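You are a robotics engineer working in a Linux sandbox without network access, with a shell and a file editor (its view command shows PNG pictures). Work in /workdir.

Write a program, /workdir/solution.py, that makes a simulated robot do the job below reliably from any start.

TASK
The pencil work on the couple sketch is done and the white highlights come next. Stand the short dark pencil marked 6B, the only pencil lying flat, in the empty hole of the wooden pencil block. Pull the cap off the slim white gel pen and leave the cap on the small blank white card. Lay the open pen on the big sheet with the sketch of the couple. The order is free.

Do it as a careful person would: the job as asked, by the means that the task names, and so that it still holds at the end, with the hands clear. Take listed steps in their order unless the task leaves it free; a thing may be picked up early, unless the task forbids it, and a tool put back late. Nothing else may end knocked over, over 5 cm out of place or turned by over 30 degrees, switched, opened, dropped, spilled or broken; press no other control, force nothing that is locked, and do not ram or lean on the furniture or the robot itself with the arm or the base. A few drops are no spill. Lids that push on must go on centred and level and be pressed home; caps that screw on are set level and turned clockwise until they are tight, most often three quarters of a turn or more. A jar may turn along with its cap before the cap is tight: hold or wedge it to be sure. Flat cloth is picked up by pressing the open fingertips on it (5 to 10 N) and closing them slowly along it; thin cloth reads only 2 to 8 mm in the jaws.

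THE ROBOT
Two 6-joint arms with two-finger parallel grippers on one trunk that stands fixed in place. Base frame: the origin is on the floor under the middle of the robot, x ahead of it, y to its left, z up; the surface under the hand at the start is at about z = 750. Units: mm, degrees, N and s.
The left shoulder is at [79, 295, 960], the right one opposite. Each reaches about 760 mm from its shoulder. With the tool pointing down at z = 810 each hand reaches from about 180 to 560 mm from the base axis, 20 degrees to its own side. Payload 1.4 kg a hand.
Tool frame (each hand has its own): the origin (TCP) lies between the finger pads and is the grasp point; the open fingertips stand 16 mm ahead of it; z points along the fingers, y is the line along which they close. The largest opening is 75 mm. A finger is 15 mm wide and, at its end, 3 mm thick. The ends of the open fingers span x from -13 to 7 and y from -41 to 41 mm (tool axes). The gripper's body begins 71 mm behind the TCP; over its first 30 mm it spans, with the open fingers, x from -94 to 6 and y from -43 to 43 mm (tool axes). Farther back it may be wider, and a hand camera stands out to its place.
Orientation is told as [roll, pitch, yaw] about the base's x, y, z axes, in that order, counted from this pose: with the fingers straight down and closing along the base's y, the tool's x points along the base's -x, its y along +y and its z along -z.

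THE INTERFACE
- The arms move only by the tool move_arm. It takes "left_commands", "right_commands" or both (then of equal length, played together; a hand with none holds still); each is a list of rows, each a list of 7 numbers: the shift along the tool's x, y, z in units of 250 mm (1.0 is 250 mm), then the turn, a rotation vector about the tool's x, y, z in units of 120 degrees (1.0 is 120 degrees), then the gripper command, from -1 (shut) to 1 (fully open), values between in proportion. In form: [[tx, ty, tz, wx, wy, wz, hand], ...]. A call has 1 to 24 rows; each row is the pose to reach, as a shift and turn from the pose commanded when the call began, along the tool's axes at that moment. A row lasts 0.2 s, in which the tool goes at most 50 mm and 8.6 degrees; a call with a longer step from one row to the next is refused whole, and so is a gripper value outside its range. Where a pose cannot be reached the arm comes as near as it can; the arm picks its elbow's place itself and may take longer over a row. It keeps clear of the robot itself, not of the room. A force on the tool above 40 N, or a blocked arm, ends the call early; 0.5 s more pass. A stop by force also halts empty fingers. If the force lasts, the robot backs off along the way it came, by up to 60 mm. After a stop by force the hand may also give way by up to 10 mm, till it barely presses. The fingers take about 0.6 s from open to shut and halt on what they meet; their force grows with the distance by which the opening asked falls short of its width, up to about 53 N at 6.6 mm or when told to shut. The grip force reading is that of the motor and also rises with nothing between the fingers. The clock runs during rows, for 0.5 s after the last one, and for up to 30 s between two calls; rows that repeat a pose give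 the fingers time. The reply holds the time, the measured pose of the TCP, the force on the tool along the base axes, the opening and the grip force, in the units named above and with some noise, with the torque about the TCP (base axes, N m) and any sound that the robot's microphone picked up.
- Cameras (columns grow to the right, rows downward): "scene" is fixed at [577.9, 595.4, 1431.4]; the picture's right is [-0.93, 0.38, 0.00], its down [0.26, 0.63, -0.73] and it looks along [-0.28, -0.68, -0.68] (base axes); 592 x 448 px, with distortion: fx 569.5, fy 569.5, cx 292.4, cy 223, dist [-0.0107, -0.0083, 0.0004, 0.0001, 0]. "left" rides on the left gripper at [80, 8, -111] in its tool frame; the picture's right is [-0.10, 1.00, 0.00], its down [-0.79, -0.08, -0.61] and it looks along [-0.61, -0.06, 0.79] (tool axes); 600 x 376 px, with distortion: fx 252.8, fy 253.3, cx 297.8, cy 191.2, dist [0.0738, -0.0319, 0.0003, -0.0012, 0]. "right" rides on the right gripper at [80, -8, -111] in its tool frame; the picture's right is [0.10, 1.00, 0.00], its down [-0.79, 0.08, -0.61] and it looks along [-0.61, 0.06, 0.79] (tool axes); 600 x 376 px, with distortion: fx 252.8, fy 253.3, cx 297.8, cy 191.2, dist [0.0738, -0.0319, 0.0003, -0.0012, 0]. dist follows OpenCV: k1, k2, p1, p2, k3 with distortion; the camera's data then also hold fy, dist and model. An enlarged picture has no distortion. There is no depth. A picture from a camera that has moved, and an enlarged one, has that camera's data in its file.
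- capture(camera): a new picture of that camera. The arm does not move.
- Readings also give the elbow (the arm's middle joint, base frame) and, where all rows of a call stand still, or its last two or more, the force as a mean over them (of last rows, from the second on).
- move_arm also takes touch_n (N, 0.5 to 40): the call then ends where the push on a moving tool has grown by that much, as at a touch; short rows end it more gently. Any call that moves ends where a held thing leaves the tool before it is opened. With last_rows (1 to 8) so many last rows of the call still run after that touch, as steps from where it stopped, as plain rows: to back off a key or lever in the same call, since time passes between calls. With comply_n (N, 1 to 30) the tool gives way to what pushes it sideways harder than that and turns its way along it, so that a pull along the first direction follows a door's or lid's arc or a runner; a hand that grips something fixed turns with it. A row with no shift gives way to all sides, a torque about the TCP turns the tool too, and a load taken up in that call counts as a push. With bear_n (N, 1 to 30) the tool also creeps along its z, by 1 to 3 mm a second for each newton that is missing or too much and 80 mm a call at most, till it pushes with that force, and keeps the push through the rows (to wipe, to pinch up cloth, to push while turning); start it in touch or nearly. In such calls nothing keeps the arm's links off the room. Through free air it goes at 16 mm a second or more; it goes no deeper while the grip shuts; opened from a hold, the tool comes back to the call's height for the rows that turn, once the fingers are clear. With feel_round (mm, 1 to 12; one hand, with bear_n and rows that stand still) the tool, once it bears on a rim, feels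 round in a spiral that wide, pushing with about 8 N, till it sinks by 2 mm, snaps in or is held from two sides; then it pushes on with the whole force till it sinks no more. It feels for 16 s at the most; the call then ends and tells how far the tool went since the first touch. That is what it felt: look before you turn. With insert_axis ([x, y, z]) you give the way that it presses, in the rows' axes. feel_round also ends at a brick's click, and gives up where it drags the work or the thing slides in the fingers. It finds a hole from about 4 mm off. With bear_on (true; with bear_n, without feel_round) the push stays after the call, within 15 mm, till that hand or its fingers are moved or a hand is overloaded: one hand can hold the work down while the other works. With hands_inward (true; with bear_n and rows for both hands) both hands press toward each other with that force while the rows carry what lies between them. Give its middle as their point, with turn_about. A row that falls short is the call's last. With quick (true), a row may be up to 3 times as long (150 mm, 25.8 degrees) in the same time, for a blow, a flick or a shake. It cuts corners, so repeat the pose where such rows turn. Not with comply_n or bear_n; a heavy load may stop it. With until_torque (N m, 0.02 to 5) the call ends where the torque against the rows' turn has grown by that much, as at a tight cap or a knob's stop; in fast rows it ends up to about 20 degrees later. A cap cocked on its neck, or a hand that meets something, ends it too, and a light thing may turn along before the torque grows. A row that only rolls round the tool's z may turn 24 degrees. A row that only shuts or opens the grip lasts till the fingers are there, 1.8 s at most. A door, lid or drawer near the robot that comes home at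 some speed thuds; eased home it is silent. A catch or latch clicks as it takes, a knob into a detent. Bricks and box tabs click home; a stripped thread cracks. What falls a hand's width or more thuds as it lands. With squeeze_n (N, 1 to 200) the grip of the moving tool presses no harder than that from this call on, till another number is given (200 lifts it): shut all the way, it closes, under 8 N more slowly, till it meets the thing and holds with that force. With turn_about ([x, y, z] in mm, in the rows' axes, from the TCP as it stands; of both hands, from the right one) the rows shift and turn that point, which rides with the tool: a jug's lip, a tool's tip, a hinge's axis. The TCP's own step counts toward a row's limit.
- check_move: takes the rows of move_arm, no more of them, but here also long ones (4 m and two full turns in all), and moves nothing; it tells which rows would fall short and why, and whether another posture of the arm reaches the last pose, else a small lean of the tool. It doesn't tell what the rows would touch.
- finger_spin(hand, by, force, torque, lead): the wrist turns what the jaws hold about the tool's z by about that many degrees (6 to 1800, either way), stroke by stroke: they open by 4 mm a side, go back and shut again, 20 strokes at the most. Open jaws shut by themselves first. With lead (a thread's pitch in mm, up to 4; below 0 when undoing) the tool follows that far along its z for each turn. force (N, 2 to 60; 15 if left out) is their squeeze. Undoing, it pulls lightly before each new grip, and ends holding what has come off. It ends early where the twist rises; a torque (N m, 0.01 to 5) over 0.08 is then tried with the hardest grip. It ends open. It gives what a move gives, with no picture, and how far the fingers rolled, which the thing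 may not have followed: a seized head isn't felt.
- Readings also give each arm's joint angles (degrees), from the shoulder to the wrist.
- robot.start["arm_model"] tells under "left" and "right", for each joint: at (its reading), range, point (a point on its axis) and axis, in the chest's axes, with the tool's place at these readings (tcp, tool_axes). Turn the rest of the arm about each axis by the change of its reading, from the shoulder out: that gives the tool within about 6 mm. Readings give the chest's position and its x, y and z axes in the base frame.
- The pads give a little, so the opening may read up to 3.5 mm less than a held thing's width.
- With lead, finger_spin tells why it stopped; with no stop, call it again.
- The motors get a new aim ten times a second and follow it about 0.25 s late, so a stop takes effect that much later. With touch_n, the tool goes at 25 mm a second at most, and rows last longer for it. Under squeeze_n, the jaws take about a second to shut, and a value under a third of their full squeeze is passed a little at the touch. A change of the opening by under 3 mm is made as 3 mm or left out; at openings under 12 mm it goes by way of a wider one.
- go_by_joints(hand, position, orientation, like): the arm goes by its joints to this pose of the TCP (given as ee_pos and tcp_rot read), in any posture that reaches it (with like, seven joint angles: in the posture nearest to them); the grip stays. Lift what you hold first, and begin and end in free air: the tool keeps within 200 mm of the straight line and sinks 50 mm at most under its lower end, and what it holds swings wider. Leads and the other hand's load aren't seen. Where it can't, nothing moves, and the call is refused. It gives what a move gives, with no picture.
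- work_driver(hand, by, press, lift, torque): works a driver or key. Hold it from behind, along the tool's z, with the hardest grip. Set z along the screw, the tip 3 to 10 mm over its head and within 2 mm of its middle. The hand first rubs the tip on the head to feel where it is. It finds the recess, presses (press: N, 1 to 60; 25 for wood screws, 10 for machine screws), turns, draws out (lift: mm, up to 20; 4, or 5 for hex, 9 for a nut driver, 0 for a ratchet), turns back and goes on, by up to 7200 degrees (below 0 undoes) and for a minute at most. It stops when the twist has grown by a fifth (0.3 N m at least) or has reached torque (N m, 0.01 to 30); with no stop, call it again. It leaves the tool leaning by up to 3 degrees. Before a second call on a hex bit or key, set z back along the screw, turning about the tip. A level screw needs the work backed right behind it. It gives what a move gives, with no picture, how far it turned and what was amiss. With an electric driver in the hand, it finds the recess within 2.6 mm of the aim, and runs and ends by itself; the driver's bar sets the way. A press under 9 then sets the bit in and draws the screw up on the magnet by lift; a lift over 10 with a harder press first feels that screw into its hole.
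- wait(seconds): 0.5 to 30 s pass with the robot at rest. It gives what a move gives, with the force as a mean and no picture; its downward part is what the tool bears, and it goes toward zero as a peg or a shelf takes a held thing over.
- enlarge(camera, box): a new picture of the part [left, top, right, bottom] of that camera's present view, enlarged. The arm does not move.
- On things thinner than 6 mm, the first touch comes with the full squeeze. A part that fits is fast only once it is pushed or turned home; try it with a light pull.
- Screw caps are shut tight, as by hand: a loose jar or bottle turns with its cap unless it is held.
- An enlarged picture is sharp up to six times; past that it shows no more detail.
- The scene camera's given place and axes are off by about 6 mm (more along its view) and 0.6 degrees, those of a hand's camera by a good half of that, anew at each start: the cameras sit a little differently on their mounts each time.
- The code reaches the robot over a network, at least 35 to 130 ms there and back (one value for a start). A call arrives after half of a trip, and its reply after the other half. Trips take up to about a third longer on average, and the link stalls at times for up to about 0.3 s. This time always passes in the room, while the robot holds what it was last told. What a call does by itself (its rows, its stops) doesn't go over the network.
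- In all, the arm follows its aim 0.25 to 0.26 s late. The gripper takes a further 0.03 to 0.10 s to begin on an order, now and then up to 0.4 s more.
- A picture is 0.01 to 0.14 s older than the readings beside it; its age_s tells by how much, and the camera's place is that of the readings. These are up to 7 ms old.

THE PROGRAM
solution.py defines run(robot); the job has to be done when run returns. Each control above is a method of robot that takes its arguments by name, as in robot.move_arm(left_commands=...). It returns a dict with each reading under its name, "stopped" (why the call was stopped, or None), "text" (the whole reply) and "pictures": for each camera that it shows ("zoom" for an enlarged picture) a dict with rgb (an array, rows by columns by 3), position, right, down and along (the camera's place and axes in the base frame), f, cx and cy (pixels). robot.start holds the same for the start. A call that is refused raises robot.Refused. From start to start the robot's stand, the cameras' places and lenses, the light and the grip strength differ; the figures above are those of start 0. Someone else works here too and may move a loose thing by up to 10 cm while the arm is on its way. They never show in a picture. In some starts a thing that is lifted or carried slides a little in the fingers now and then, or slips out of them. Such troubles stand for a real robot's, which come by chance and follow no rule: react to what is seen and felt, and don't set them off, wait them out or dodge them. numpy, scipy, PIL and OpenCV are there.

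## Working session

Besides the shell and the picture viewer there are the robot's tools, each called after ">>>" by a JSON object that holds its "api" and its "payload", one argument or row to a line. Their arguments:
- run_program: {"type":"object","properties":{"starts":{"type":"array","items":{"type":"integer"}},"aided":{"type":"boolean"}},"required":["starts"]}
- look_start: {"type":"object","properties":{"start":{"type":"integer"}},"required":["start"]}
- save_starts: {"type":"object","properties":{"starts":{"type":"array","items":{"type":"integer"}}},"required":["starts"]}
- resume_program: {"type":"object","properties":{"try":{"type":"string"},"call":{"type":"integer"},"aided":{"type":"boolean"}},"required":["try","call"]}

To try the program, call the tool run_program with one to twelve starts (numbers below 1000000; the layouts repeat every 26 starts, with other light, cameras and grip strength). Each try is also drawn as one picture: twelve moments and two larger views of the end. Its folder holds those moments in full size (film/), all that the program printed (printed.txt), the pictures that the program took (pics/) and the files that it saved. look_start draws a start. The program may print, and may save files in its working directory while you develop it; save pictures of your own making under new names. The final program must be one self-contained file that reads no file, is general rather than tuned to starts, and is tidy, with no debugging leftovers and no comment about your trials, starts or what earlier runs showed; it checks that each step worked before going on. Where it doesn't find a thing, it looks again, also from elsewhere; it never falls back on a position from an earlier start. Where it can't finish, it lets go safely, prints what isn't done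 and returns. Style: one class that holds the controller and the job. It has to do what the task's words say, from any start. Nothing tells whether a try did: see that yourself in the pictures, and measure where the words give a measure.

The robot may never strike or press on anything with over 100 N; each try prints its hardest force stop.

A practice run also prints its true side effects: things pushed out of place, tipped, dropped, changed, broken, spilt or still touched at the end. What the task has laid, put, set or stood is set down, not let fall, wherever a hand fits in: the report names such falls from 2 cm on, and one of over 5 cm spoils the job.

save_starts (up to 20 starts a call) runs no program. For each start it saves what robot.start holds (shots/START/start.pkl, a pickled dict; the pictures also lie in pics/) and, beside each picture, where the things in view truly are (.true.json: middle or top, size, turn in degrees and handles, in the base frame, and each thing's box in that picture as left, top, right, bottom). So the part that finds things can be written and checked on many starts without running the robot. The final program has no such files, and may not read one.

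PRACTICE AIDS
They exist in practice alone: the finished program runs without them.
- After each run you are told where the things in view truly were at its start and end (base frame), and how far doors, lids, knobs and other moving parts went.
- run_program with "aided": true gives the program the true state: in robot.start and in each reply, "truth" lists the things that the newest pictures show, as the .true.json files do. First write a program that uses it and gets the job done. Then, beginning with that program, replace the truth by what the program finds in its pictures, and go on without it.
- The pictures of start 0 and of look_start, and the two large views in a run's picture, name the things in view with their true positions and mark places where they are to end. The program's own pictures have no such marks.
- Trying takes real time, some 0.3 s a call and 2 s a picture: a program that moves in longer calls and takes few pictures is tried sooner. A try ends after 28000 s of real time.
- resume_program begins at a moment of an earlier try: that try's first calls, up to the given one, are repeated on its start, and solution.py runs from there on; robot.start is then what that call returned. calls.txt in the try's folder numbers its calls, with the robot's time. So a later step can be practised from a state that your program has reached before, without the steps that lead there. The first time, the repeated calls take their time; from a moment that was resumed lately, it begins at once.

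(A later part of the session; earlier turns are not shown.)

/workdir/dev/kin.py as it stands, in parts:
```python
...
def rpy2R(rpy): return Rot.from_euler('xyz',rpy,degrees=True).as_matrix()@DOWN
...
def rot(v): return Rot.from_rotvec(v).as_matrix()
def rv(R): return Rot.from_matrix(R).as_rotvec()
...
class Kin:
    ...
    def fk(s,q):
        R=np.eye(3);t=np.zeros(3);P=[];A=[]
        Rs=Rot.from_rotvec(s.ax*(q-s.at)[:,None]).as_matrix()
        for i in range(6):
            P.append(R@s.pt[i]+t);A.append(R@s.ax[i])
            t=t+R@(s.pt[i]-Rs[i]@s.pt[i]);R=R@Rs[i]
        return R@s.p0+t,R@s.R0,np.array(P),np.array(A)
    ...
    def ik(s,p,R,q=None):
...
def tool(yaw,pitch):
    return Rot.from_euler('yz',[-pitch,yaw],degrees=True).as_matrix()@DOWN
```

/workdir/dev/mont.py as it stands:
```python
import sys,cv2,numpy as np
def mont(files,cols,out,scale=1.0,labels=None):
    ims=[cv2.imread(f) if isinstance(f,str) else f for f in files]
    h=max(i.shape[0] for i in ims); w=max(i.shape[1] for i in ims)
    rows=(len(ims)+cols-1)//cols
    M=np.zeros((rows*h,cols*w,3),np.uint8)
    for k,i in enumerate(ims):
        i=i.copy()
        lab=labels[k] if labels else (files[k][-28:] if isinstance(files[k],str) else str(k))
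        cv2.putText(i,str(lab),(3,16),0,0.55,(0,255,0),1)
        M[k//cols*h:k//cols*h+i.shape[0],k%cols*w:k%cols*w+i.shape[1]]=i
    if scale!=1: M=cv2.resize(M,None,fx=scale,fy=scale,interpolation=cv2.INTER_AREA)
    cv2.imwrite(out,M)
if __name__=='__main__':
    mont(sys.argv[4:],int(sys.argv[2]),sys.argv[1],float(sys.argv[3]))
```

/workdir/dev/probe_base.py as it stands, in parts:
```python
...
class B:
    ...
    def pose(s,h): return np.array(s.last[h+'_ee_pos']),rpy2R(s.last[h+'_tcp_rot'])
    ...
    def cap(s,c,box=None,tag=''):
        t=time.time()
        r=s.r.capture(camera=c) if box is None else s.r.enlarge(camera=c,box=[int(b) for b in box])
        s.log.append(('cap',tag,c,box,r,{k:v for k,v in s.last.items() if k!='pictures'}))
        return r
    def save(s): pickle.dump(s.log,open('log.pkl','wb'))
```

```bash
cd /workdir; cat > /tmp/a.py <<'E'
import sys,pickle; sys.path.insert(0,'dev')
from kin import *
np.set_printoptions(precision=2,suppress=True,linewidth=170)
d=pickle.load(open('shots/0/start.pkl','rb'))
K={s:Kin(d,s) for s in('left','right')}
L=pickle.load(open('runs/003_start0/log.pkl','rb'))
for e in L:
    if e[0]=='go':
        _,tag,h,p,R,r=e
        qm=np.radians(np.array(r[h+'_joint angles'])[J]); qc,_=K[h].ik(p,R,qm)
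        qm2,_=K[h].ik(np.array(r[h+'_ee_pos']),rpy2R(r[h+'_tcp_rot']),qm)
        print(h[0],tag[:1],np.degrees(qc),np.degrees(qm2-qc),r[h+'_wrist_torque'])
E
python3 /tmp/a.py; sed -n 5,32p runs/003_start0/calls.txt | tr '\n' ';'; cd runs/003_start0/pics; python3 /workdir/dev/mont.py /tmp/m.png 3 1 004_zoom.png 006_zoom.png 009_left.png 016_left.png 020_left.png 023_left.png 059_left.png 060_zoom.png 062_zoom.png
```

```text
l  [ 14.03  10.86 100.04  69.93  90.41  14.04] [ 0.02  0.01 -0.01  0.03  0.1   0.02] [0.02, -0.01, 0.05]
r  [  0.05  -1.69 101.77  79.91  90.     0.03] [ 0.21  0.13 -0.09  0.06  0.5   0.31] [-0.06, 0.0, -0.06]
l  [13.18 44.66 53.3  88.   86.61 12.76] [  0.18 -10.21  16.19  -0.56   1.09   0.45] [0.04, -0.02, 0.04]
l h [13.18 44.66 53.3  88.   86.61 12.76] [  0.19 -10.28  16.25  -0.64   1.11   0.46] [0.04, 0.03, 0.02]
l  [25.52 54.45 49.52 88.   81.52 24.18] [ 0.49 -9.36 14.93 -2.24  1.66  0.96] [0.06, -0.01, -0.08]
l h [25.52 54.45 49.52 88.   81.52 24.18] [ 0.53 -9.43 14.99 -2.32  1.72  0.92] [0.05, 0.03, -0.02]
l  [33.09 55.07 64.66 77.23 79.23 31.49] [ 0.57 -6.5   9.69 -6.88  2.11  1.07] [0.0, -0.04, -0.06]
l h [33.09 55.07 64.66 77.23 79.23 31.49] [ 0.58 -6.3   9.67 -6.84  2.08  1.05] [-0.01, -0.01, -0.03]
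l  [  2.88  10.1  122.1   46.13  60.04 -86.66] [-0.69 -4.29  6.22 -4.77  0.87 -0.53] [0.06, 0.01, 0.03]
l h [  2.88  10.1  122.1   46.13  60.04 -86.66] [-0.72 -4.21  6.15 -4.66  0.87 -0.61] [0.04, 0.0, 0.03]
l  [ 26.44  22.06 117.93 -11.86  43.2  -29.78] [ 0.28 -4.19  6.58 -3.64  1.32 -1.81] [0.05, 0.09, 0.06]
l h [ 26.44  22.06 117.93 -11.86  43.2  -29.78] [ 0.34 -4.23  6.58 -3.65  1.37 -1.76] [0.02, 0.01, 0.0]
l  [ 30.58  30.89 119.2  -30.87  44.48 -21.76] [ 0.46 -3.48  5.57 -4.16  1.07 -1.94] [0.06, 0.04, -0.05]
l h [ 30.58  30.89 119.2  -30.87  44.48 -21.76] [ 0.52 -3.48  5.61 -4.23  1.13 -1.9 ] [0.01, 0.03, -0.07]
l s [ 30.51  31.03 118.95 -30.72  44.41 -21.81] [ 0.5  -3.17  5.82 -4.48  1.04 -1.85] [0.02, 0.02, -0.02]
l s [ 30.43  31.16 118.71 -30.56  44.35 -21.87] [ 0.6  -3.15  6.08 -4.62  1.15 -1.77] [-0.02, 0.0, -0.02]
l s [ 30.36  31.29 118.46 -30.41  44.28 -21.92] [ 0.6  -3.3   6.15 -4.63  1.25 -1.77] [0.01, -0.01, -0.05]
l s [ 30.29  31.42 118.21 -30.26  44.22 -21.97] [ 0.65 -3.17  6.18 -4.81  1.29 -1.74] [-0.03, 0.0, -0.04]
l s [ 30.22  31.55 117.96 -30.11  44.16 -22.02] [ 0.76 -3.24  6.05 -5.06  1.42 -1.62] [-0.02, -0.04, 0.01]
l s [ 30.29  31.42 118.21 -30.26  44.22 -21.97] [ 0.66 -3.1   5.74 -4.79  1.24 -1.75] [-0.02, -0.05, -0.01]
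l s [ 30.36  31.29 118.46 -30.41  44.28 -21.92] [ 0.64 -2.99  5.47 -4.59  1.14 -1.82] [-0.01, -0.02, -0.02]
l s [ 30.43  31.16 118.71 -30.56  44.35 -21.87] [ 0.58 -2.85  5.25 -4.47  1.08 -1.87] [-0.03, 0.03, 0.0]
l s [ 30.51  31.03 118.95 -30.72  44.41 -21.81] [ 0.53 -2.72  5.14 -4.5   1.13 -1.84] [0.0, 0.02, -0.01]
l s [ 30.58  30.89 119.2  -30.87  44.48 -21.76] [ 0.5  -2.61  4.92 -4.37  1.11 -1.84] [0.03, -0.01, -0.06]
l s [ 30.66  30.76 119.45 -31.02  44.54 -21.71] [ 0.53 -2.5   5.   -4.26  1.2  -1.91] [0.01, 0.05, -0.07]
l s [ 30.73  30.63 119.69 -31.17  44.61 -21.66] [ 0.42 -2.35  4.93 -4.22  1.01 -1.98] [0.03, 0.08, -0.05]
l s [ 30.81  30.5  119.93 -31.32  44.67 -21.61] [ 0.36 -2.27  5.21 -4.35  0.97 -1.97] [0.06, 0.0, -0.08]
l s [ 30.81  30.34 119.9  -31.12  44.67 -21.61] [ 0.36 -2.12  5.15 -4.26  0.92 -2.11] [0.02, -0.04, -0.06]
l s [ 30.81  30.18 119.85 -30.92  44.67 -21.61] [ 0.5  -1.93  5.19 -4.55  1.04 -2.  ] [0.03, 0.0, -0.05]
l s [ 30.81  30.01 119.81 -30.71  44.67 -21.61] [ 0.53 -1.82  5.3  -4.83  1.16 -1.94] [-0.06, -0.05, -0.04]
l s [ 30.81  29.85 119.77 -30.51  44.67 -21.61] [ 0.5  -1.72  5.38 -5.15  1.1  -1.9 ] [-0.04, -0.1, -0.05]
l s [ 30.81  29.69 119.73 -30.3   44.67 -21.61] [ 0.48 -1.81  5.44 -5.3   1.07 -1.96] [-0.05, -0.11, -0.06]
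l s [ 30.81  29.53 119.68 -30.1   44.67 -21.61] [ 0.5  -1.76  5.5  -5.4   1.07 -1.93] [-0.05, -0.09, -0.05]
l s [ 30.81  29.69 119.73 -30.3   44.67 -21.61] [ 0.49 -1.89  5.44 -5.2   1.07 -1.93] [-0.04, -0.05, -0.03]
l s [ 30.81  29.85 119.77 -30.51  44.67 -21.61] [ 0.5  -2.07  5.42 -5.01  1.07 -1.93] [0.04, 0.0, -0.08]
l s [ 30.81  30.01 119.81 -30.71  44.67 -21.61] [ 0.51 -2.24  5.36 -4.79  1.09 -1.92] [-0.01, -0.02, -0.03]
l s [ 30.81  30.18 119.85 -30.92  44.67 -21.61] [ 0.51 -2.39  5.32 -4.6   1.09 -1.92] [0.0, 0.01, -0.02]
l s [ 30.81  30.34 119.9  -31.12  44.67 -21.61] [ 0.52 -2.56  5.26 -4.38  1.1  -1.91] [-0.01, 0.02, -0.1]
l s [ 30.81  30.5  119.94 -31.32  44.67 -21.61] [ 0.57 -2.7   5.27 -4.43  1.11 -1.88] [0.0, 0.04, -0.1]
l  [ 30.81  30.5  119.94 -31.32  44.67 -21.61] [ 0.55 -2.72  5.2  -4.2   1.13 -2.  ] [-0.03, -0.03, -0.04]
5 3.2 s enlarge;6 3.3 s enlarge;7 3.4 s capture;8 4.6 s move_arm;9 4.7 s capture;10 6.1 s move_arm;11 7.5 s move_arm;12 7.6 s capture;13 9.0 s move_arm;14 10.4 s move_arm;15 10.5 s capture;16 11.9 s move_arm;17 15.5 s move_arm;18 15.6 s capture;19 17.0 s move_arm;20 19.4 s move_arm;21 19.5 s capture;22 20.9 s move_arm;23 21.9 s move_arm;24 21.9 s capture;25 23.3 s move_arm;26 24.1 s move_arm;27 24.9 s move_arm;28 25.7 s move_arm;29 26.5 s move_arm;30 27.3 s move_arm;31 28.1 s move_arm;32 28.8 s move_arm;
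```

View /tmp/m.png

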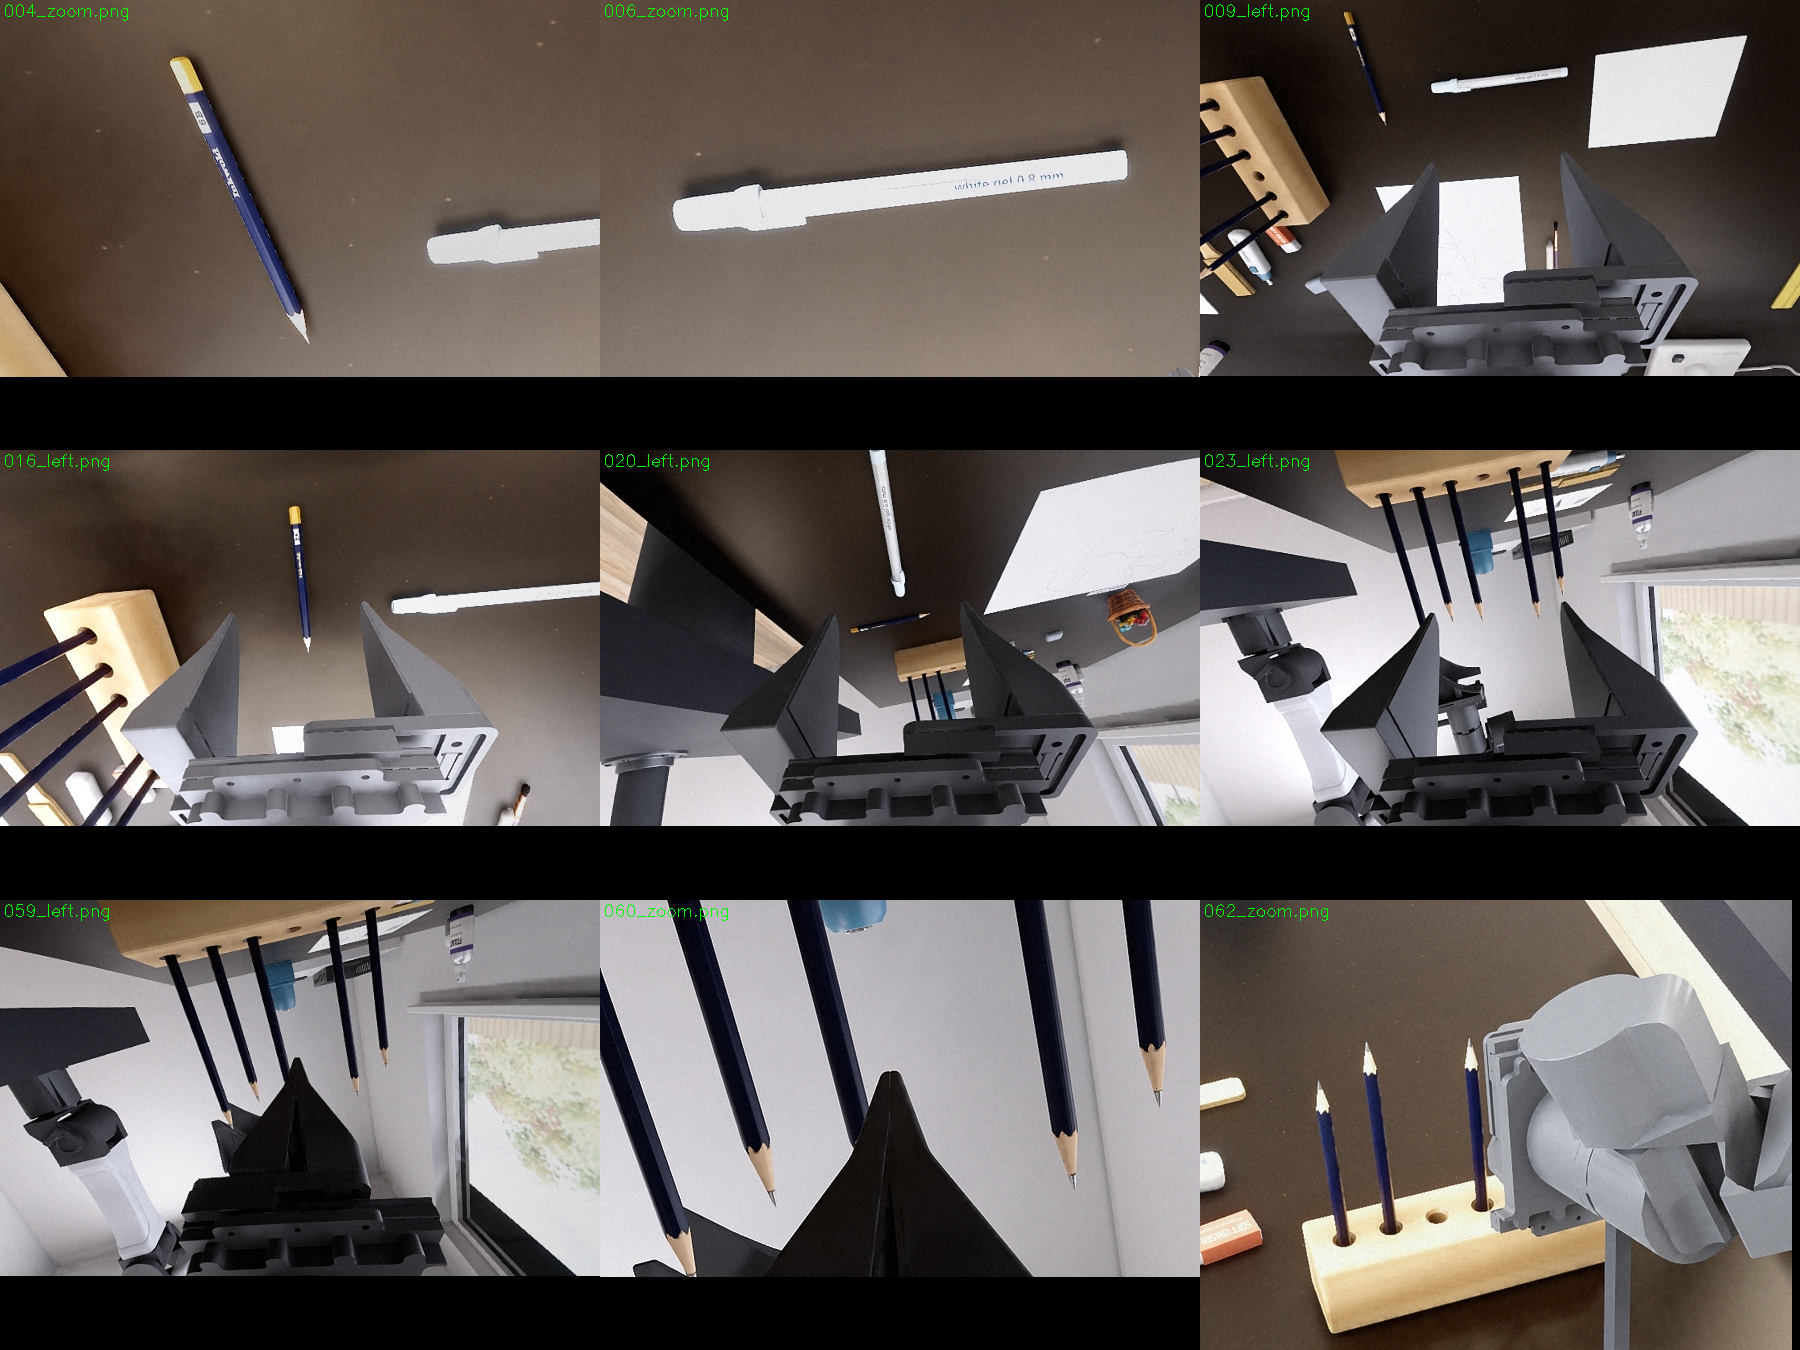

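```bash
cd /workdir; cat > dev/camfit.py <<'E'
import sys,pickle,json; sys.path.insert(0,'/workdir/dev')
from kin import *
import cv2
from scipy.optimize import least_squares
np.set_printoptions(precision=1,suppress=True,linewidth=170)
def camR(c): return Rot.from_matrix(np.array([c['right'],c['down'],c['along']]).T).as_matrix()
def proj(c,P,pos=None,R=None):
    pos=c['position'] if pos is None else pos; R=camR(c) if R is None else R
    X=(np.atleast_2d(P)-pos)@R; x=X[:,0]/X[:,2]; y=X[:,1]/X[:,2]
    k=c.get('dist',np.zeros(5)); r=x*x+y*y; s=1+k[0]*r+k[1]*r*r
    return np.c_[c['f']*(x*s+2*k[2]*x*y+k[3]*(r+2*x*x))+c['cx'],c.get('fy',c['f'])*(y*s+k[2]*(r+2*y*y)+2*k[3]*x*y)+c['cy']]
def pts(t):
    n=t['name']; c=np.array(t.get('centre',[0,0,0]),float)
    Rz=Rot.from_euler('z',t.get('yaw') or 0,degrees=True).as_matrix()
    ring=np.array([[0,np.cos(a),np.sin(a)] for a in np.arange(12)*np.pi/6])
    if n in('small mount board','pencil block'):
        return c+(np.array([[i,j,k] for i in(-.5,.5) for j in(-.5,.5) for k in(-.5,.5)])*t['size'])@Rz.T
    if n=='drawing pencil' and t['tilt']<10 and c[2]<760: return c+[0,0,.5]+np.vstack([ring*3.5+[-58,0,0],[[56,0,0]]])@Rz.T
def fit(c,things,tcp):
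    H,W=c['rgb'].shape[:2]; obs=[]
    for t in things:
        P=pts(t)
        if P is None or 'box' not in t: continue
        b=t['box']
        if b[0]<3 or b[1]<3 or b[2]>W-4 or b[3]>H-4: continue
        obs.append((P,np.array(b,float)))
    for t in things:
        if t['name']=='gel pen' and 'box' in t:
            cp=[u for u in things if u['name']=='pen cap' and 'box' in u]
            if cp:
                a,b=t['box'],cp[0]['box']; b=[min(a[0],b[0]),np.nan,max(a[2],b[2]),np.nan]
                if b[0]>3 and b[2]<W-4 and min(a[1],cp[0]['box'][1])>3 and b[2]-b[0]>60:
                    ring=np.array([[np.cos(a),0,np.sin(a)] for a in np.arange(12)*np.pi/6])*4.5
                    obs.append((np.array(t['centre'])+np.vstack([ring+[0,75,0],ring+[0,-79.5,1]]),np.array(b,float)))
    if len(obs)<3: return None
    R0=camR(c)
    def res(x):
        D=rot(np.radians(x[3:])); pos=tcp+x[:3]+D@(c['position']-tcp); r=[]
        for P,b in obs:
            u=proj(c,P,pos,D@R0); r+=list(np.r_[u.min(0),u.max(0)]-b)
        return np.nan_to_num(r)
    s=least_squares(res,np.zeros(6),loss='soft_l1',f_scale=.7)
    return s.x,np.sqrt(np.mean(s.fun**2)),len(obs),np.sqrt(np.mean(res(np.zeros(6))**2))
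if __name__=='__main__':
  for s in range(26):
    d=pickle.load(open(f'/workdir/shots/{s}/start.pkl','rb'))
    o=str(s)
    for h in('left','right'):
        r=fit(d['pictures'][h],json.load(open(f'/workdir/shots/{s}/pics/000_{h}.true.json'))['things'],np.array(d[h+'_ee_pos']))
        if r: o+=f' {h[0]} {r[0]} {r[1]:.1f} {r[2]} {r[3]:.0f}'
    print(o)
E
python3 dev/camfit.py
```

```text
0 l [-0.8 -4.6  6.3 -1.9 -3.2 -0.8] 0.2 3 11 r [ 1.4 -6.5 -7.4 -2.  -1.   1.6] 0.2 3 8
1 r [-0.8 -1.5 -4.2 -1.3 -2.8  1.3] 0.6 3 7
2 l [0.3 3.3 5.1 0.7 3.1 0.1] 0.7 3 7 r [ 0.9 -4.9 -3.3 -2.1 -0.5  1.2] 0.5 3 8
3 l [ 3.5  4.7  5.3 -1.6  1.   2. ] 0.5 4 4 r [-2.3 -5.   0.5 -0.7 -0.9  0.3] 0.3 3 4
4 r [-3.4 -5.4  4.4  0.9  3.   1.9] 0.2 3 11
5 r [-7.7  4.9  1.9 -0.3 -3.9  0.9] 0.5 3 6
6 l [-8.3 -3.3  3.8 -0.3 -3.3 -1.6] 0.7 4 7 r [  3.   -6.6 -12.9  -3.6  -2.4  -1.3] 0.3 3 18
7 r [-11.   -2.5   0.4  -0.4  -1.8  -1.1] 0.5 3 3
8 l [-0.  -2.2 -3.9  3.9 -2.  -5.1] 0.4 3 13
9 l [1.9 3.8 0.1 1.1 3.4 0.3] 0.3 3 7 r [-10.5   7.4   4.3   1.8  -4.8   0.3] 0.6 3 11
10
11 l [3.7 2.7 0.9 1.2 0.8 1.7] 0.3 3 7
12 l [ 0.  -6.2  7.6 -2.  -2.3  0.4] 0.6 4 11
13 l [ 0.1  0.9  4.8 -1.   2.1 -0.5] 0.6 3 6
14 l [-3.2  0.3  0.9  0.5  2.  -0.2] 0.5 3 5 r [ 2.3  3.  -5.2 -0.2 -2.9  1.7] 0.6 3 6
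15
16 l [-4.   6.   4.6  0.2  3.2  7.2] 0.6 4 17
17
18 l [ 1.4  6.8 -4.1  4.  -0.7 -6.4] 1.0 4 13
19 r [-5.   0.6 -7.6  1.6 -1.6 -4.1] 0.5 3 4
20 l [-1.6 -6.3 -1.4  1.5 -4.5  0. ] 0.2 3 8
21 l [ 5.8 13.6 -9.6  4.1  0.2  1.4] 0.3 3 21
22 l [-5.3  2.8  3.6  1.  -0.1  1.2] 0.5 3 6
23 l [ 0.5 -1.1  2.2 -1.3  0.5 -0.1] 0.9 4 5 r [-7.   6.7  8.4 -0.6 -2.7  1.7] 0.2 3 6
24 l [ 3.   2.3  6.5  1.1  1.9 -3.7] 0.8 4 9
25 l [-0.2 -3.5 -4.8 -0.7 -2.4 -2.5] 0.8 4 9
```

```bash
cd /workdir; cat >> dev/probe_base.py <<'E'
    def q(s,h): return np.radians(np.array(s.last[h+'_joint angles'])[J])
    def goj(s,goals,g=1,tag='',quiet=False,hold=0,**kw):
        q0={h:s.K[h].ik(*s.cmd[h],s.q(h))[0] for h in goals}
        for n in range(1,200):
            path={h:[s.cmd[h]]+[s.K[h].fk(q0[h]+(goals[h]-q0[h])*k/n)[:2] for k in range(1,n+1)] for h in goals}
            if all(np.linalg.norm(a[0]-b[0])<40 and np.linalg.norm(rv(a[1].T@b[1]))<0.135 for P in path.values() for a,b in zip(P,P[1:])): break
        for i in range(1,n+1,20):
            rows={}
            for h in goals:
                p0,R0=s.cmd[h]
                rows[h+'_commands']=[[float(x) for x in (*(R0.T@(p-p0)/250),*(np.degrees(rv(R0.T@R))/120),g)] for p,R in path[h][i:i+20]]
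                rows[h+'_commands']+=[rows[h+'_commands'][-1]]*hold
                s.cmd[h]=path[h][i:i+20][-1]
            s.last=s.r.move_arm(**rows,**kw)
            ex=[l for l in s.last['text'].split('\n') if not l.startswith(('left_','right_','t:','chest','left joints allow','right joints allow'))]
            if ex: print('EXTRA',ex)
        for h in goals:
            pm,Rm=s.pose(h); p,R=s.cmd[h]
            print(tag,h[0],'q',np.degrees(goals[h]),'dq',np.degrees(s.q(h)-goals[h]),'err',pm-p,'F',s.last[h+'_ft_force'],s.last['stopped'] or '')
            s.log.append(('go',tag,h,p,R,{k:v for k,v in s.last.items() if k!='pictures'}))
E
cat > /tmp/p.py <<'E'
def run(robot):
    b=B(robot); rng=np.random.default_rng(1)
    off=np.array([t for t in robot.start['truth'] if t['name']=='pencil block'][0]['centre'])-[410,-100,775]
    print(robot.check_move(left_commands=[[0,0,0,0,0,0,1],[-2,0,0,0,0,0,1]])['text'])
    park={'left':np.radians([-40,-10,110,60,90,0]),'right':np.radians([-40,-10,110,60,90,0])}
    for h,o in(('left','right'),('right','left')):
        p,R=b.cmd[o]; b.goj({o:b.K[o].ik(np.r_[p[:2],max(p[2],990)],R,b.q(o))[0]}); b.goj({o:park[o]})
        n=0
        while n<26:
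            if h=='left':
                p=off+[rng.uniform(280,520),rng.uniform(110,380),rng.uniform(830,980)]; yaw=rng.uniform(-100,40); tg=[[390,380,750],[500,110,750],[410,-100,775]]
            else:
                p=off+[rng.uniform(280,480),rng.uniform(-200,220),1000 if n<10 else rng.uniform(860,960)]; yaw=rng.uniform(-10,100); tg=[[390,380,750],[500,110,750],[410,-100,775]]
                if n>=9: p[1]=off[1]+rng.uniform(100,220)
            R=tool(yaw,rng.uniform(-25,40))
            q,e=b.K[h].ik(p,R)
            lim=b.K[h].lim
            if e>.1 or np.min(np.minimum(q-lim[:,0],lim[:,1]-q))<.1 or q[2]<.6: continue
            c=p+R@[80,0,-111]; Rc=R@np.array([[0,1,0],[-.79,0,-.61],[-.61,0,.79]]).T
            X=(np.array(tg)+off-c)@Rc; u=X[:,:2]/X[:,2:]
            if np.sum((X[:,2]>0)&(abs(u[:,0])<1)&(u[:,1]>-.6)&(u[:,1]<.1))<2: continue
            b.goj({h:q},g=-.9); b.cap(h,tag='cal'); n+=1
        if h=='left':
            p=off+[424,20,870]; R=tool(-80,70)
            b.goj({h:b.K[h].ik(p+[0,80,30],R)[0]},g=-.9);b.goj({h:b.K[h].ik(p,R)[0]},g=-.9)
            for d in [[1,0,0]]*5+[[-1,0,0]]*6+[[0,1,0]]*5+[[0,-1,0]]*6+[[0,0,1]]*6+[[0,0,-1]]*8:
                p=p+d; b.goj({h:b.K[h].ik(p,R)[0]},g=-.9,tag='s'+str(d)); print('   ->',b.pose(h)[0]-off)
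            b.goj({h:b.K[h].ik(off+[400,150,950],tool(-40,30))[0]})
    b.save()
E
cat dev/kin.py dev/probe_base.py /tmp/p.py > solution.py
```

```text
(no output)
```

>>> {"api": "run_program", "payload": {
  "starts": [0,16,19],
  "aided": true
}}

```text
start 0: the program ran to its end; ended at 152 s after 148 calls; force stops 0; side effects: none; picture: runs/004_start0/film.png
truly, at the start (base frame, mm): drawing pencil middle [330.0, 50.0, 753.0], turned 0.0 degrees; hole 4 of the pencil block top [424.0, -100.0, 758.0], turned 0.0 degrees; gel pen middle [350.0, 200.0, 755.0], turned -90.0 degrees; sketch sheet middle [625.0, 108.0, 750.0], its own corners [[476.0, 212.0, 750.0], [477.0, 2.0, 750.0], [774.0, 3.0, 750.0], [773.0, 213.0, 750.0]], 100% lying open; drawing pencil middle [340.0, -100.0, 845.0], turned 11.0 degrees; drawing pencil middle [368.0, -100.0, 836.0], turned -7.0 degrees; pen cap middle [350.0, 143.0, 757.0], turned -90.0 degrees; drawing pencil middle [396.0, -100.0, 839.0], turned -12.0 degrees; drawing pencil middle [452.0, -100.0, 845.0], turned -1.0 degrees; small mount board middle [390.0, 380.0, 751.0], turned -90.0 degrees; pencil block middle [410.0, -100.0, 775.0], turned 0.0 degrees; drawing pencil middle [480.0, -100.0, 836.0], turned -1.0 degrees; blending brush middle [645.0, 265.0, 754.0], turned -179.0 degrees; blending stump middle [661.0, 254.0, 755.0], turned 180.0 degrees; block eraser middle [550.0, -175.0, 756.0], turned 10.0 degrees; battery eraser middle [583.0, -244.0, 759.0], turned -6.0 degrees
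truly, at the end (base frame, mm): drawing pencil middle [330.0, 50.0, 753.0], turned 0.0 degrees; hole 4 of the pencil block top [424.0, -100.0, 758.0], turned 0.0 degrees; gel pen middle [350.0, 200.0, 755.0], turned -90.0 degrees; sketch sheet middle [625.0, 108.0, 750.0], its own corners [[476.0, 212.0, 750.0], [477.0, 2.0, 750.0], [774.0, 3.0, 750.0], [773.0, 213.0, 750.0]], 100% lying open; pen cap middle [350.0, 143.0, 757.0], turned -90.0 degrees; drawing pencil middle [340.0, -100.0, 845.0], turned 11.0 degrees; drawing pencil middle [368.0, -100.0, 836.0], turned -7.0 degrees; drawing pencil middle [396.0, -100.0, 839.0], turned -12.0 degrees; drawing pencil middle [452.0, -100.0, 845.0], turned -1.0 degrees; pencil block middle [410.0, -100.0, 775.0], turned 0.0 degrees; drawing pencil middle [480.0, -100.0, 836.0], turned -1.0 degrees; small mount board middle [390.0, 380.0, 751.0], turned -90.0 degrees; block eraser middle [550.0, -175.0, 756.0], turned 10.0 degrees; paper slip middle [672.0, -5.0, 750.0], its own corners [[700.0, 1.0, 750.0], [643.0, 0.0, 750.0], [643.0, -10.0, 750.0], [700.0, -10.0, 750.0]], 100% lying open; blending brush middle [645.0, 265.0, 754.0], turned -179.0 degrees; blending stump middle [661.0, 254.0, 755.0], turned 180.0 degrees
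truly, parts that move: eraser button slides from 0 (shut) to 2 (open) mm: -0 at the start, -0 to -0 on the way, -0 at the end; eraser nib turns from 0 (shut) to 360 (open) degrees: -0 at the start, -0 to -0 on the way, -0 at the end
  0.2] err [0.2 0.3 0.2] F [-0.5, 0.5, -0.4] 
 r q [ 40.    1.1 103.1  41.1  83.7  -9. ] dq [-0.1  0.2  0.1  0.2 -0.  -0.1] err [-0.4 -1.  -2.6] F [5.0, 2.2, 1.9] 
 r q [ 26.8  23.7  72.4  60.4  75.9 -29.2] dq [-0.1 -1.   1.5 -1.2  0.2  0.1] err [-0.3 -1.3 -0.4] F [-6.9, -3.2, -3.4] 
 r q [ 21.7  -9.3 109.7  53.9  90.   -0.1] dq [ 0.   0.7 -0.5  0.2 -0.7 -0.4] err [ 0.8  2.2 -0.9] F [4.6, 2.4, 2.4] 
 r q [36.4  2.8 96.4 71.5 92.  12. ] dq [-0.1 -0.3  0.1 -0.3 -0.5 -0. ] err [0.1 1.2 0.3] F [-0.4, -1.4, -0.2] 
 r q [ 68.1  35.7  54.7  70.9 118.9  55.1] dq [-0.2 -0.8  0.8 -0.  -0.5 -0.4] err [-0.5 -2.5  1.9] F [-2.4, -9.8, -4.3] 
 r q [ 65.6  49.4  45.1  68.2 105.4  40.5] dq [ 0.1 -1.   0.7 -0.1  0.2  0.2] err [-1.3 -0.9  4.2] F [-1.0, -1.4, 0.2] 
 r q [ 52.2  56.2  36.3  72.5  80.5 -31.6] dq [ 0.1  0.2 -1.1  0.4  0.1  0.3] err [0.5 1.3 3.1] F [-7.3, -8.9, -2.6] 
 r q [ 60.6  33.2  85.9  34.6 111.6  36.7] dq [-0.2  0.7 -0.2  0.2 -0.7 -0.6] err [-0.1 -0.8 -5.4] F [4.7, 7.0, 0.6] 
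 r q [ 66.9  41.9  70.2  32.8 104.8  19.9] dq [-0.3 -0.5  0.3  0.1  0.1 -0.1] err [ 3.2 -2.6  3. ] F [-2.3, -6.8, -0.9] 
 r q [61.6 42.3 68.7 42.1 95.6 10.9] dq [-0.  -0.7  0.8 -0.6  0.3  0.4] err [ 0.2 -0.2  1.6] F [-4.3, -8.7, -2.0] 
 r q [55.5 58.9 42.1 75.6 93.2 43.7] dq [ 0.1 -0.3 -0.1 -0.2  0.3 -0.4] err [0.7 1.3 2.6] F [-6.7, -11.1, -1.7] 
 r q [ 61.2  40.7  67.1  48.5 112.6  41.2] dq [-0.3  0.7  0.   0.4 -0.5  0.1] err [-0.5 -2.  -6.8] F [4.7, 9.3, 0.8] 
 r q [51.2 42.2 70.9 32.2 89.7 -0.4] dq [ 0.2 -0.9  0.1 -0.1  0.5  0.4] err [0.3 1.1 7.1] F [1.3, 2.6, 2.0] 
 r q [62.1 31.7 70.6 50.1 92.   3.9] dq [-0.2  1.  -0.2 -0.3 -0.5 -0.4] err [ 0.9  1.5 -7. ] F [1.9, 3.1, -0.8] 
 r q [ 63.6  50.5  41.4  72.6 102.3  37.6] dq [-0.2 -0.4 -0.4  0.2 -0.5 -0.4] err [0.6 0.7 4.4] F [-3.7, -9.5, -3.3] 
 r q [ 64.6  34.   83.1  33.9 115.3  37.6] dq [-0.4  1.4 -1.6  0.8 -0.7  0. ] err [ 2.6  2.4 -4.4] F [4.5, 9.1, 0.6] 
 r q [53.7 40.9 74.1 29.9 96.5  9.2] dq [-0.2 -0.5  0.4  0.4  0.1  0.4] err [-0.4 -2.8  0.9] F [-6.0, -7.7, -1.2] 
 r q [56.  52.6 47.9 58.2 96.8 16.8] dq [-0.2 -1.   0.7 -0.7 -0.2 -0.2] err [ 2.3 -0.1  5. ] F [1.6, 1.2, -0.2] 
 r q [ 67.8  52.7  44.8  54.8 115.   38.9] dq [-0.  -0.3  0.5  0.6 -0.4 -0.2] err [-2.3 -2.9 -0.8] F [-0.5, -3.1, -0.7] 
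 r q [ 55.2  39.3  75.4  36.7  82.7 -13.2] dq [ 0.3  0.5  0.1 -0.   0.3  0.3] err [-2.5  0.2 -5.4] F [5.0, 8.3, -0.4] 
 r q [59.9 47.6 54.4 70.  98.9 47.8] dq [-0.2 -0.8  0.6 -0.6 -0.4 -0.6] err [ 1.  -0.1  2.9] F [-0.7, -1.8, -0.6]

start 16: the program ran to its end; ended at 146 s after 148 calls; force stops 0; side effects: none; picture: runs/004_start16/film.png
truly, at the start (base frame, mm): drawing pencil middle [330.0, -50.0, 753.0], turned 0.0 degrees; hole 4 of the pencil block top [424.0, -200.0, 758.0], turned 0.0 degrees; gel pen middle [350.0, 100.0, 755.0], turned -90.0 degrees; sketch sheet middle [625.0, 8.0, 750.0], its own corners [[476.0, 113.0, 750.0], [477.0, -97.0, 750.0], [774.0, -97.0, 750.0], [773.0, 113.0, 750.0]], 100% lying open; drawing pencil middle [340.0, -200.0, 845.0], turned 11.0 degrees; drawing pencil middle [396.0, -200.0, 839.0], turned -12.0 degrees; drawing pencil middle [368.0, -200.0, 836.0], turned -7.0 degrees; drawing pencil middle [452.0, -200.0, 845.0], turned -1.0 degrees; drawing pencil middle [480.0, -200.0, 836.0], turned -1.0 degrees; pencil block middle [410.0, -200.0, 775.0], turned 0.0 degrees; pen cap middle [350.0, 43.0, 757.0], turned -90.0 degrees; block eraser middle [550.0, -275.0, 756.0], turned 10.0 degrees; battery eraser middle [584.0, -344.0, 759.0], turned -6.0 degrees; eraser button middle [604.0, -346.0, 769.0], slid to -0.0 (shut 0.0, open 2.0); small mount board middle [390.0, 280.0, 751.0], turned -90.0 degrees; kneaded eraser middle [665.0, -270.0, 756.0]
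truly, at the end (base frame, mm): drawing pencil middle [330.0, -50.0, 753.0], turned 0.0 degrees; gel pen middle [350.0, 100.0, 755.0], turned -90.0 degrees; sketch sheet middle [625.0, 8.0, 750.0], its own corners [[476.0, 113.0, 750.0], [477.0, -97.0, 750.0], [774.0, -97.0, 750.0], [773.0, 113.0, 750.0]], 100% lying open; pen cap middle [350.0, 43.0, 757.0], turned -90.0 degrees; small mount board middle [390.0, 280.0, 751.0], turned -90.0 degrees; drawing pencil middle [396.0, -200.0, 839.0], turned -12.0 degrees; drawing pencil middle [452.0, -200.0, 845.0], turned -1.0 degrees; pencil block middle [410.0, -200.0, 775.0], turned 0.0 degrees; drawing pencil middle [480.0, -200.0, 836.0], turned -1.0 degrees; blending brush middle [645.0, 165.0, 754.0], turned -179.0 degrees; blending stump middle [661.0, 154.0, 755.0], turned 180.0 degrees; paper slip middle [672.0, -105.0, 750.0], its own corners [[700.0, -99.0, 750.0], [643.0, -100.0, 750.0], [643.0, -110.0, 750.0], [700.0, -110.0, 750.0]], 100% lying open; sponge middle [450.0, 700.0, 766.0]; yellow artificial flower bunch middle [694.0, -130.0, 782.0], turned -90.0 degrees; blue artificial flower bunch middle [697.0, -142.0, 784.0], turned -90.0 degrees; red artificial flower bunch middle [711.0, -124.0, 783.0], turned -90.0 degrees
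truly, parts that move: eraser button slides from 0 (shut) to 2 (open) mm: -0 at the start, -0 to -0 on the way, -0 at the end; eraser nib turns from 0 (shut) to 360 (open) degrees: -0 at the start, -0 to -0 on the way, -0 at the end
-0.3  1.1  1.6] F [-8.3, -2.7, -4.1] 
 r q [ 31.9 -17.1 117.8  46.7  85.5  -7. ] dq [-0.5  0.2 -0.1 -0.1 -0.1 -0.4] err [ 2.1 -1.3  0.2] F [5.2, 1.3, 4.3] 
 r q [ 33.8  -7.6 107.2  58.9  92.9   7.3] dq [-0.1 -0.5  0.9 -0.5 -0.1 -0.2] err [-0.8 -1.3 -1.4] F [-3.7, -4.6, -3.8] 
 r q [  9.4  30.9  59.6  80.8  85.5 -27. ] dq [ 0.3 -0.9  0.5 -0.2  0.5  0.7] err [-1.5  0.9  3.7] F [-7.6, -0.7, -3.0] 
 r q [ 19.1  15.7  82.   64.3  76.6 -35.5] dq [-0.2  0.5 -0.4  0.4  0.2  0.2] err [ 0.6 -1.8 -1. ] F [7.4, 2.4, 2.4] 
 r q [ 48.6  21.6  74.7  62.2 103.2  30. ] dq [-0.2 -0.5  0.5 -0.1 -0.5 -0.3] err [-0.8 -1.6  1.1] F [1.9, 0.7, 0.8] 
 r q [52.1 49.6 41.  81.9 95.8 37.6] dq [-0.2 -1.   1.5 -0.9  0.3 -0.2] err [ 1.3 -2.1  1.5] F [-6.1, -9.5, -3.4] 
 r q [46.1 46.5 43.1 77.9 90.8  3.6] dq [ 0.2  0.7  0.5 -0.4  0.4  0.5] err [-1.4  0.7 -8. ] F [3.1, 3.4, 0.2] 
 r q [ 59.   14.6 101.6  34.5 114.   35.8] dq [-0.   0.4  0.2  0.  -0.4 -0.3] err [-0.3 -0.6 -3.7] F [2.4, 2.6, -0.5] 
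 r q [ 58.7  17.2  93.2  46.7 103.7  29.2] dq [-0.  -1.1  1.2 -0.9  0.1  0.4] err [-0.6 -1.3  1.6] F [-3.3, -4.2, -1.5] 
 r q [ 60.5  21.4  89.   40.  100.1  17.1] dq [-0.1 -0.9  1.   0.2  0.3  0.4] err [-0.8 -5.1  1.2] F [-2.5, -5.1, -1.3] 
 r q [ 49.4  28.5  78.8  57.2 108.2  48.3] dq [ 0.4 -0.6  0.7 -0.5 -0.2 -0.3] err [-3.1  1.7  1.1] F [-3.7, -5.2, -1.8] 
 r q [57.  39.6 75.2 52.5 91.6  7.1] dq [-0.1 -1.1  1.3 -0.4  0.3  0.4] err [-0.9 -3.9  2.3] F [-3.5, -5.8, -0.5] 
 r q [ 62.1  27.9  80.4  55.2 113.2  53. ] dq [-0.1  0.8 -0.5 -0.  -0.3 -0. ] err [ 0.4  1.9 -3.6] F [2.2, 2.2, -0.5] 
 r q [54.9 51.4 52.  78.3 87.7 53. ] dq [ 0.2 -0.9  1.  -0.4  0.2  0.2] err [-1.2 -0.4  2.8] F [-5.8, -8.3, -1.5] 
 r q [55.  18.8 91.5 49.5 89.4 -1.6] dq [ 0.   0.9 -1.   0.7 -0.1  0.4] err [-0.1  1.6 -1.6] F [3.4, 5.3, 1.2] 
 r q [ 58.4  33.3  73.   64.9 110.5  66.2] dq [-0.2 -0.8  0.6 -0.4 -0.3 -0.6] err [ 0.2 -1.4  3.5] F [1.4, 0.6, 0.9] 
 r q [51.8 28.2 89.1 58.  97.3 56.9] dq [ 0.1  0.3 -0.5  0.4  0.5  0.2] err [0.5 0.  0. ] F [4.0, 7.0, 0.1] 
 r q [51.4 39.4 55.3 71.4 97.4 27.5] dq [ 0.3 -0.8  0.9 -0.5  0.1  0.4] err [-2.9  1.2  2.7] F [-6.7, -8.7, -4.3] 
 r q [ 54.2  28.7  81.6  46.3 100.   21.9] dq [-0.3  0.7 -0.5  0.1 -0.2  0.4] err [ 1.9  0.3 -2.9] F [4.7, 7.6, 1.7] 
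 r q [49.2 26.4 77.9 61.4 90.1  0.6] dq [ 0.2  0.2  1.3 -0.9  0.2  0.4] err [-2.5 -0.1 -6.8] F [-3.9, -2.7, -3.1] 
 r q [ 48.4  40.8  70.7  50.7  83.5 -19.3] dq [ 0.2 -0.6  0.3  0.5  0.2  0.4] err [-3.1 -1.4  2.8] F [-7.8, -6.4, -1.9]

start 19: the program ran to its end; ended at 142 s after 148 calls; force stops 0; side effects: none; picture: runs/004_start19/film.png
truly, at the start (base frame, mm): drawing pencil middle [280.0, 0.0, 753.0], turned 0.0 degrees; hole 4 of the pencil block top [374.0, -150.0, 758.0], turned 0.0 degrees; gel pen middle [300.0, 150.0, 755.0], turned -90.0 degrees; sketch sheet middle [575.0, 58.0, 750.0], its own corners [[426.0, 162.0, 750.0], [427.0, -48.0, 750.0], [724.0, -47.0, 750.0], [723.0, 163.0, 750.0]], 100% lying open; drawing pencil middle [290.0, -150.0, 845.0], turned 11.0 degrees; drawing pencil middle [318.0, -150.0, 836.0], turned -7.0 degrees; drawing pencil middle [346.0, -150.0, 839.0], turned -12.0 degrees; pen cap middle [300.0, 93.0, 757.0], turned -90.0 degrees; drawing pencil middle [402.0, -150.0, 845.0], turned -1.0 degrees; drawing pencil middle [430.0, -150.0, 836.0], turned -1.0 degrees; pencil block middle [360.0, -150.0, 775.0], turned 0.0 degrees; small mount board middle [340.0, 330.0, 751.0], turned -90.0 degrees; block eraser middle [500.0, -225.0, 756.0], turned 10.0 degrees; blending brush middle [595.0, 215.0, 754.0], turned -179.0 degrees; blending stump middle [611.0, 204.0, 755.0], turned 180.0 degrees; battery eraser middle [533.0, -294.0, 759.0], turned -6.0 degrees
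truly, at the end (base frame, mm): drawing pencil middle [280.0, 0.0, 753.0], turned 0.0 degrees; hole 4 of the pencil block top [374.0, -150.0, 758.0], turned 0.0 degrees; gel pen middle [300.0, 150.0, 755.0], turned -90.0 degrees; sketch sheet middle [575.0, 58.0, 750.0], its own corners [[426.0, 162.0, 750.0], [427.0, -48.0, 750.0], [724.0, -47.0, 750.0], [723.0, 163.0, 750.0]], 100% lying open; pen cap middle [300.0, 93.0, 757.0], turned -90.0 degrees; drawing pencil middle [290.0, -150.0, 845.0], turned 11.0 degrees; drawing pencil middle [318.0, -150.0, 836.0], turned -7.0 degrees; drawing pencil middle [346.0, -150.0, 839.0], turned -12.0 degrees; small mount board middle [340.0, 330.0, 751.0], turned -90.0 degrees; drawing pencil middle [402.0, -150.0, 845.0], turned -1.0 degrees; pencil block middle [360.0, -150.0, 775.0], turned 0.0 degrees; drawing pencil middle [430.0, -150.0, 836.0], turned -1.0 degrees; sponge middle [400.0, 750.0, 766.0]; ruler middle [570.0, 610.0, 751.0], turned -2.0 degrees; block eraser middle [500.0, -225.0, 756.0], turned 10.0 degrees; blending brush middle [595.0, 215.0, 754.0], turned -179.0 degrees
truly, parts that move: eraser button slides from 0 (shut) to 2 (open) mm: -0 at the start, -0 to -0 on the way, -0 at the end; eraser nib turns from 0 (shut) to 360 (open) degrees: -0 at the start, -0 to -0 on the way, -0 at the end
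-0.3 -0.4] err [-0.5 -0.6 -1.8] F [-3.6, -3.4, -4.2] 
 r q [ 21.8   6.5  92.   73.7  81.9 -46.4] dq [ 0.3 -0.2  0.5 -0.2  0.3  0.3] err [-0.8  0.3 -0.9] F [-2.3, 0.5, -0.9] 
 r q [ 38.6 -14.2 116.5  43.1  82.9 -10.1] dq [-0.4  0.1 -0.1  0.4 -0.3 -0.7] err [ 0.6 -1.5 -0.5] F [3.9, 0.4, 2.6] 
 r q [ 23.    8.5  91.8  57.1  74.4 -32.8] dq [ 0.4 -0.9  1.2 -0.7  0.7  0.5] err [-2.3 -0.  -0.6] F [-7.2, -0.4, -3.8] 
 r q [ 13.6 -23.1 119.4  58.2  86.4  -7.4] dq [ 0.3  0.7 -0.5 -0.7 -0.1 -0.4] err [4.9 3.  1.5] F [1.8, 1.2, 2.2] 
 r q [59.8 33.1 56.4 74.6 87.7 -8.1] dq [ 0.1 -0.3 -0.6  0.4 -0.2  0.1] err [-0.7  0.2  4.7] F [-4.8, -8.9, -4.6] 
 r q [ 69.9  43.4  56.2  65.9 113.1  56.6] dq [-0.2 -0.6  0.   0.3 -0.2 -0.6] err [ 1.4 -1.8  4.2] F [-2.8, -9.2, -2.2] 
 r q [ 64.8  12.3  98.5  41.4 100.3  18.7] dq [ 0.2  0.2 -0.   0.1  0.2  0.2] err [-1.3  1.  -1.2] F [1.8, 6.4, 2.6] 
 r q [ 70.7  35.8  80.4  42.8 112.6  45. ] dq [-0.4 -0.9  0.8 -0.4 -0.4 -0.6] err [ 1.6 -2.4  2.9] F [2.4, 3.1, 1.3] 
 r q [48.3 55.8 45.  75.9 91.1 17.9] dq [ 0.1 -1.5  1.9 -0.9  0.4  0.3] err [-0.8 -1.3  3.4] F [-6.6, -8.3, -1.5] 
 r q [ 54.6  40.9  63.5  57.1 105.4  38.5] dq [-0.2  1.  -0.6  0.3 -0.5 -0.2] err [ 0.6 -0.  -5.6] F [6.2, 8.2, 1.7] 
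 r q [ 68.6  53.7  47.   70.5 102.5  54.1] dq [-0.1 -0.6  0.  -0.1  0.3 -0.5] err [2.3 0.  3.9] F [0.9, 0.8, -0.1] 
 r q [70.3 45.9 45.7 68.9 97.2 19.4] dq [-0.2  1.3 -0.6  0.5  0.4  0.2] err [ 2.1 -1.1 -8.9] F [-0.3, -2.7, -1.8] 
 r q [ 53.1  35.5  74.7  48.7  85.6 -11.1] dq [ 0.1  0.8 -0.8  0.8  0.3  0.1] err [-0.  -0.1 -2.8] F [4.8, 8.4, 1.6] 
 r q [64.5 47.7 53.9 56.  98.5 19.6] dq [-0.3 -1.1  1.3 -0.7 -0.3 -0.4] err [ 1.  -2.3  3.3] F [-0.8, -2.0, -0.2] 
 r q [54.1 35.9 78.4 38.3 98.7 16.2] dq [ 0.3  0.5 -0.1  0.2 -0.1  0.5] err [-3.4  1.2 -4.5] F [4.7, 7.3, -0.1] 
 r q [ 67.4  34.9  70.5  58.4 112.2  52.3] dq [-0.1  0.8  0.4 -0.7 -0.4 -0.2] err [-0.4  0.5 -8. ] F [3.2, 6.7, -0.3] 
 r q [58.  44.9 59.2 72.5 93.6 45.5] dq [ 0.1 -0.4  0.2 -0.3  0.2  0.1] err [0.3 0.5 1.5] F [-4.7, -6.3, -1.6] 
 r q [49.1 35.9 86.5 27.2 93.1  5.2] dq [ 0.1  0.9 -0.4  0.4  0.2  0.4] err [-1.   0.1 -5.9] F [3.3, 4.1, 0.5] 
 r q [ 62.8  27.7  99.2  20.6 108.5  26.5] dq [-0.   0.5 -0.1  0.5 -0.4 -0.1] err [-1.7 -1.3 -4.5] F [4.5, 8.1, -0.2] 
 r q [63.8 33.2 75.2 54.  94.4 13.5] dq [-0.3 -0.8  0.6 -0.2  0.2  0.3] err [ 1.4 -1.8  3.5] F [-3.4, -8.3, -1.1] 
 r q [59.5 38.2 59.3 81.3 91.2 47. ] dq [ 0.2 -0.5  0.2 -0.1  0.3 -0.5] err [-0.5 -0.   2. ] F [0.2, -1.2, 0.0]
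```

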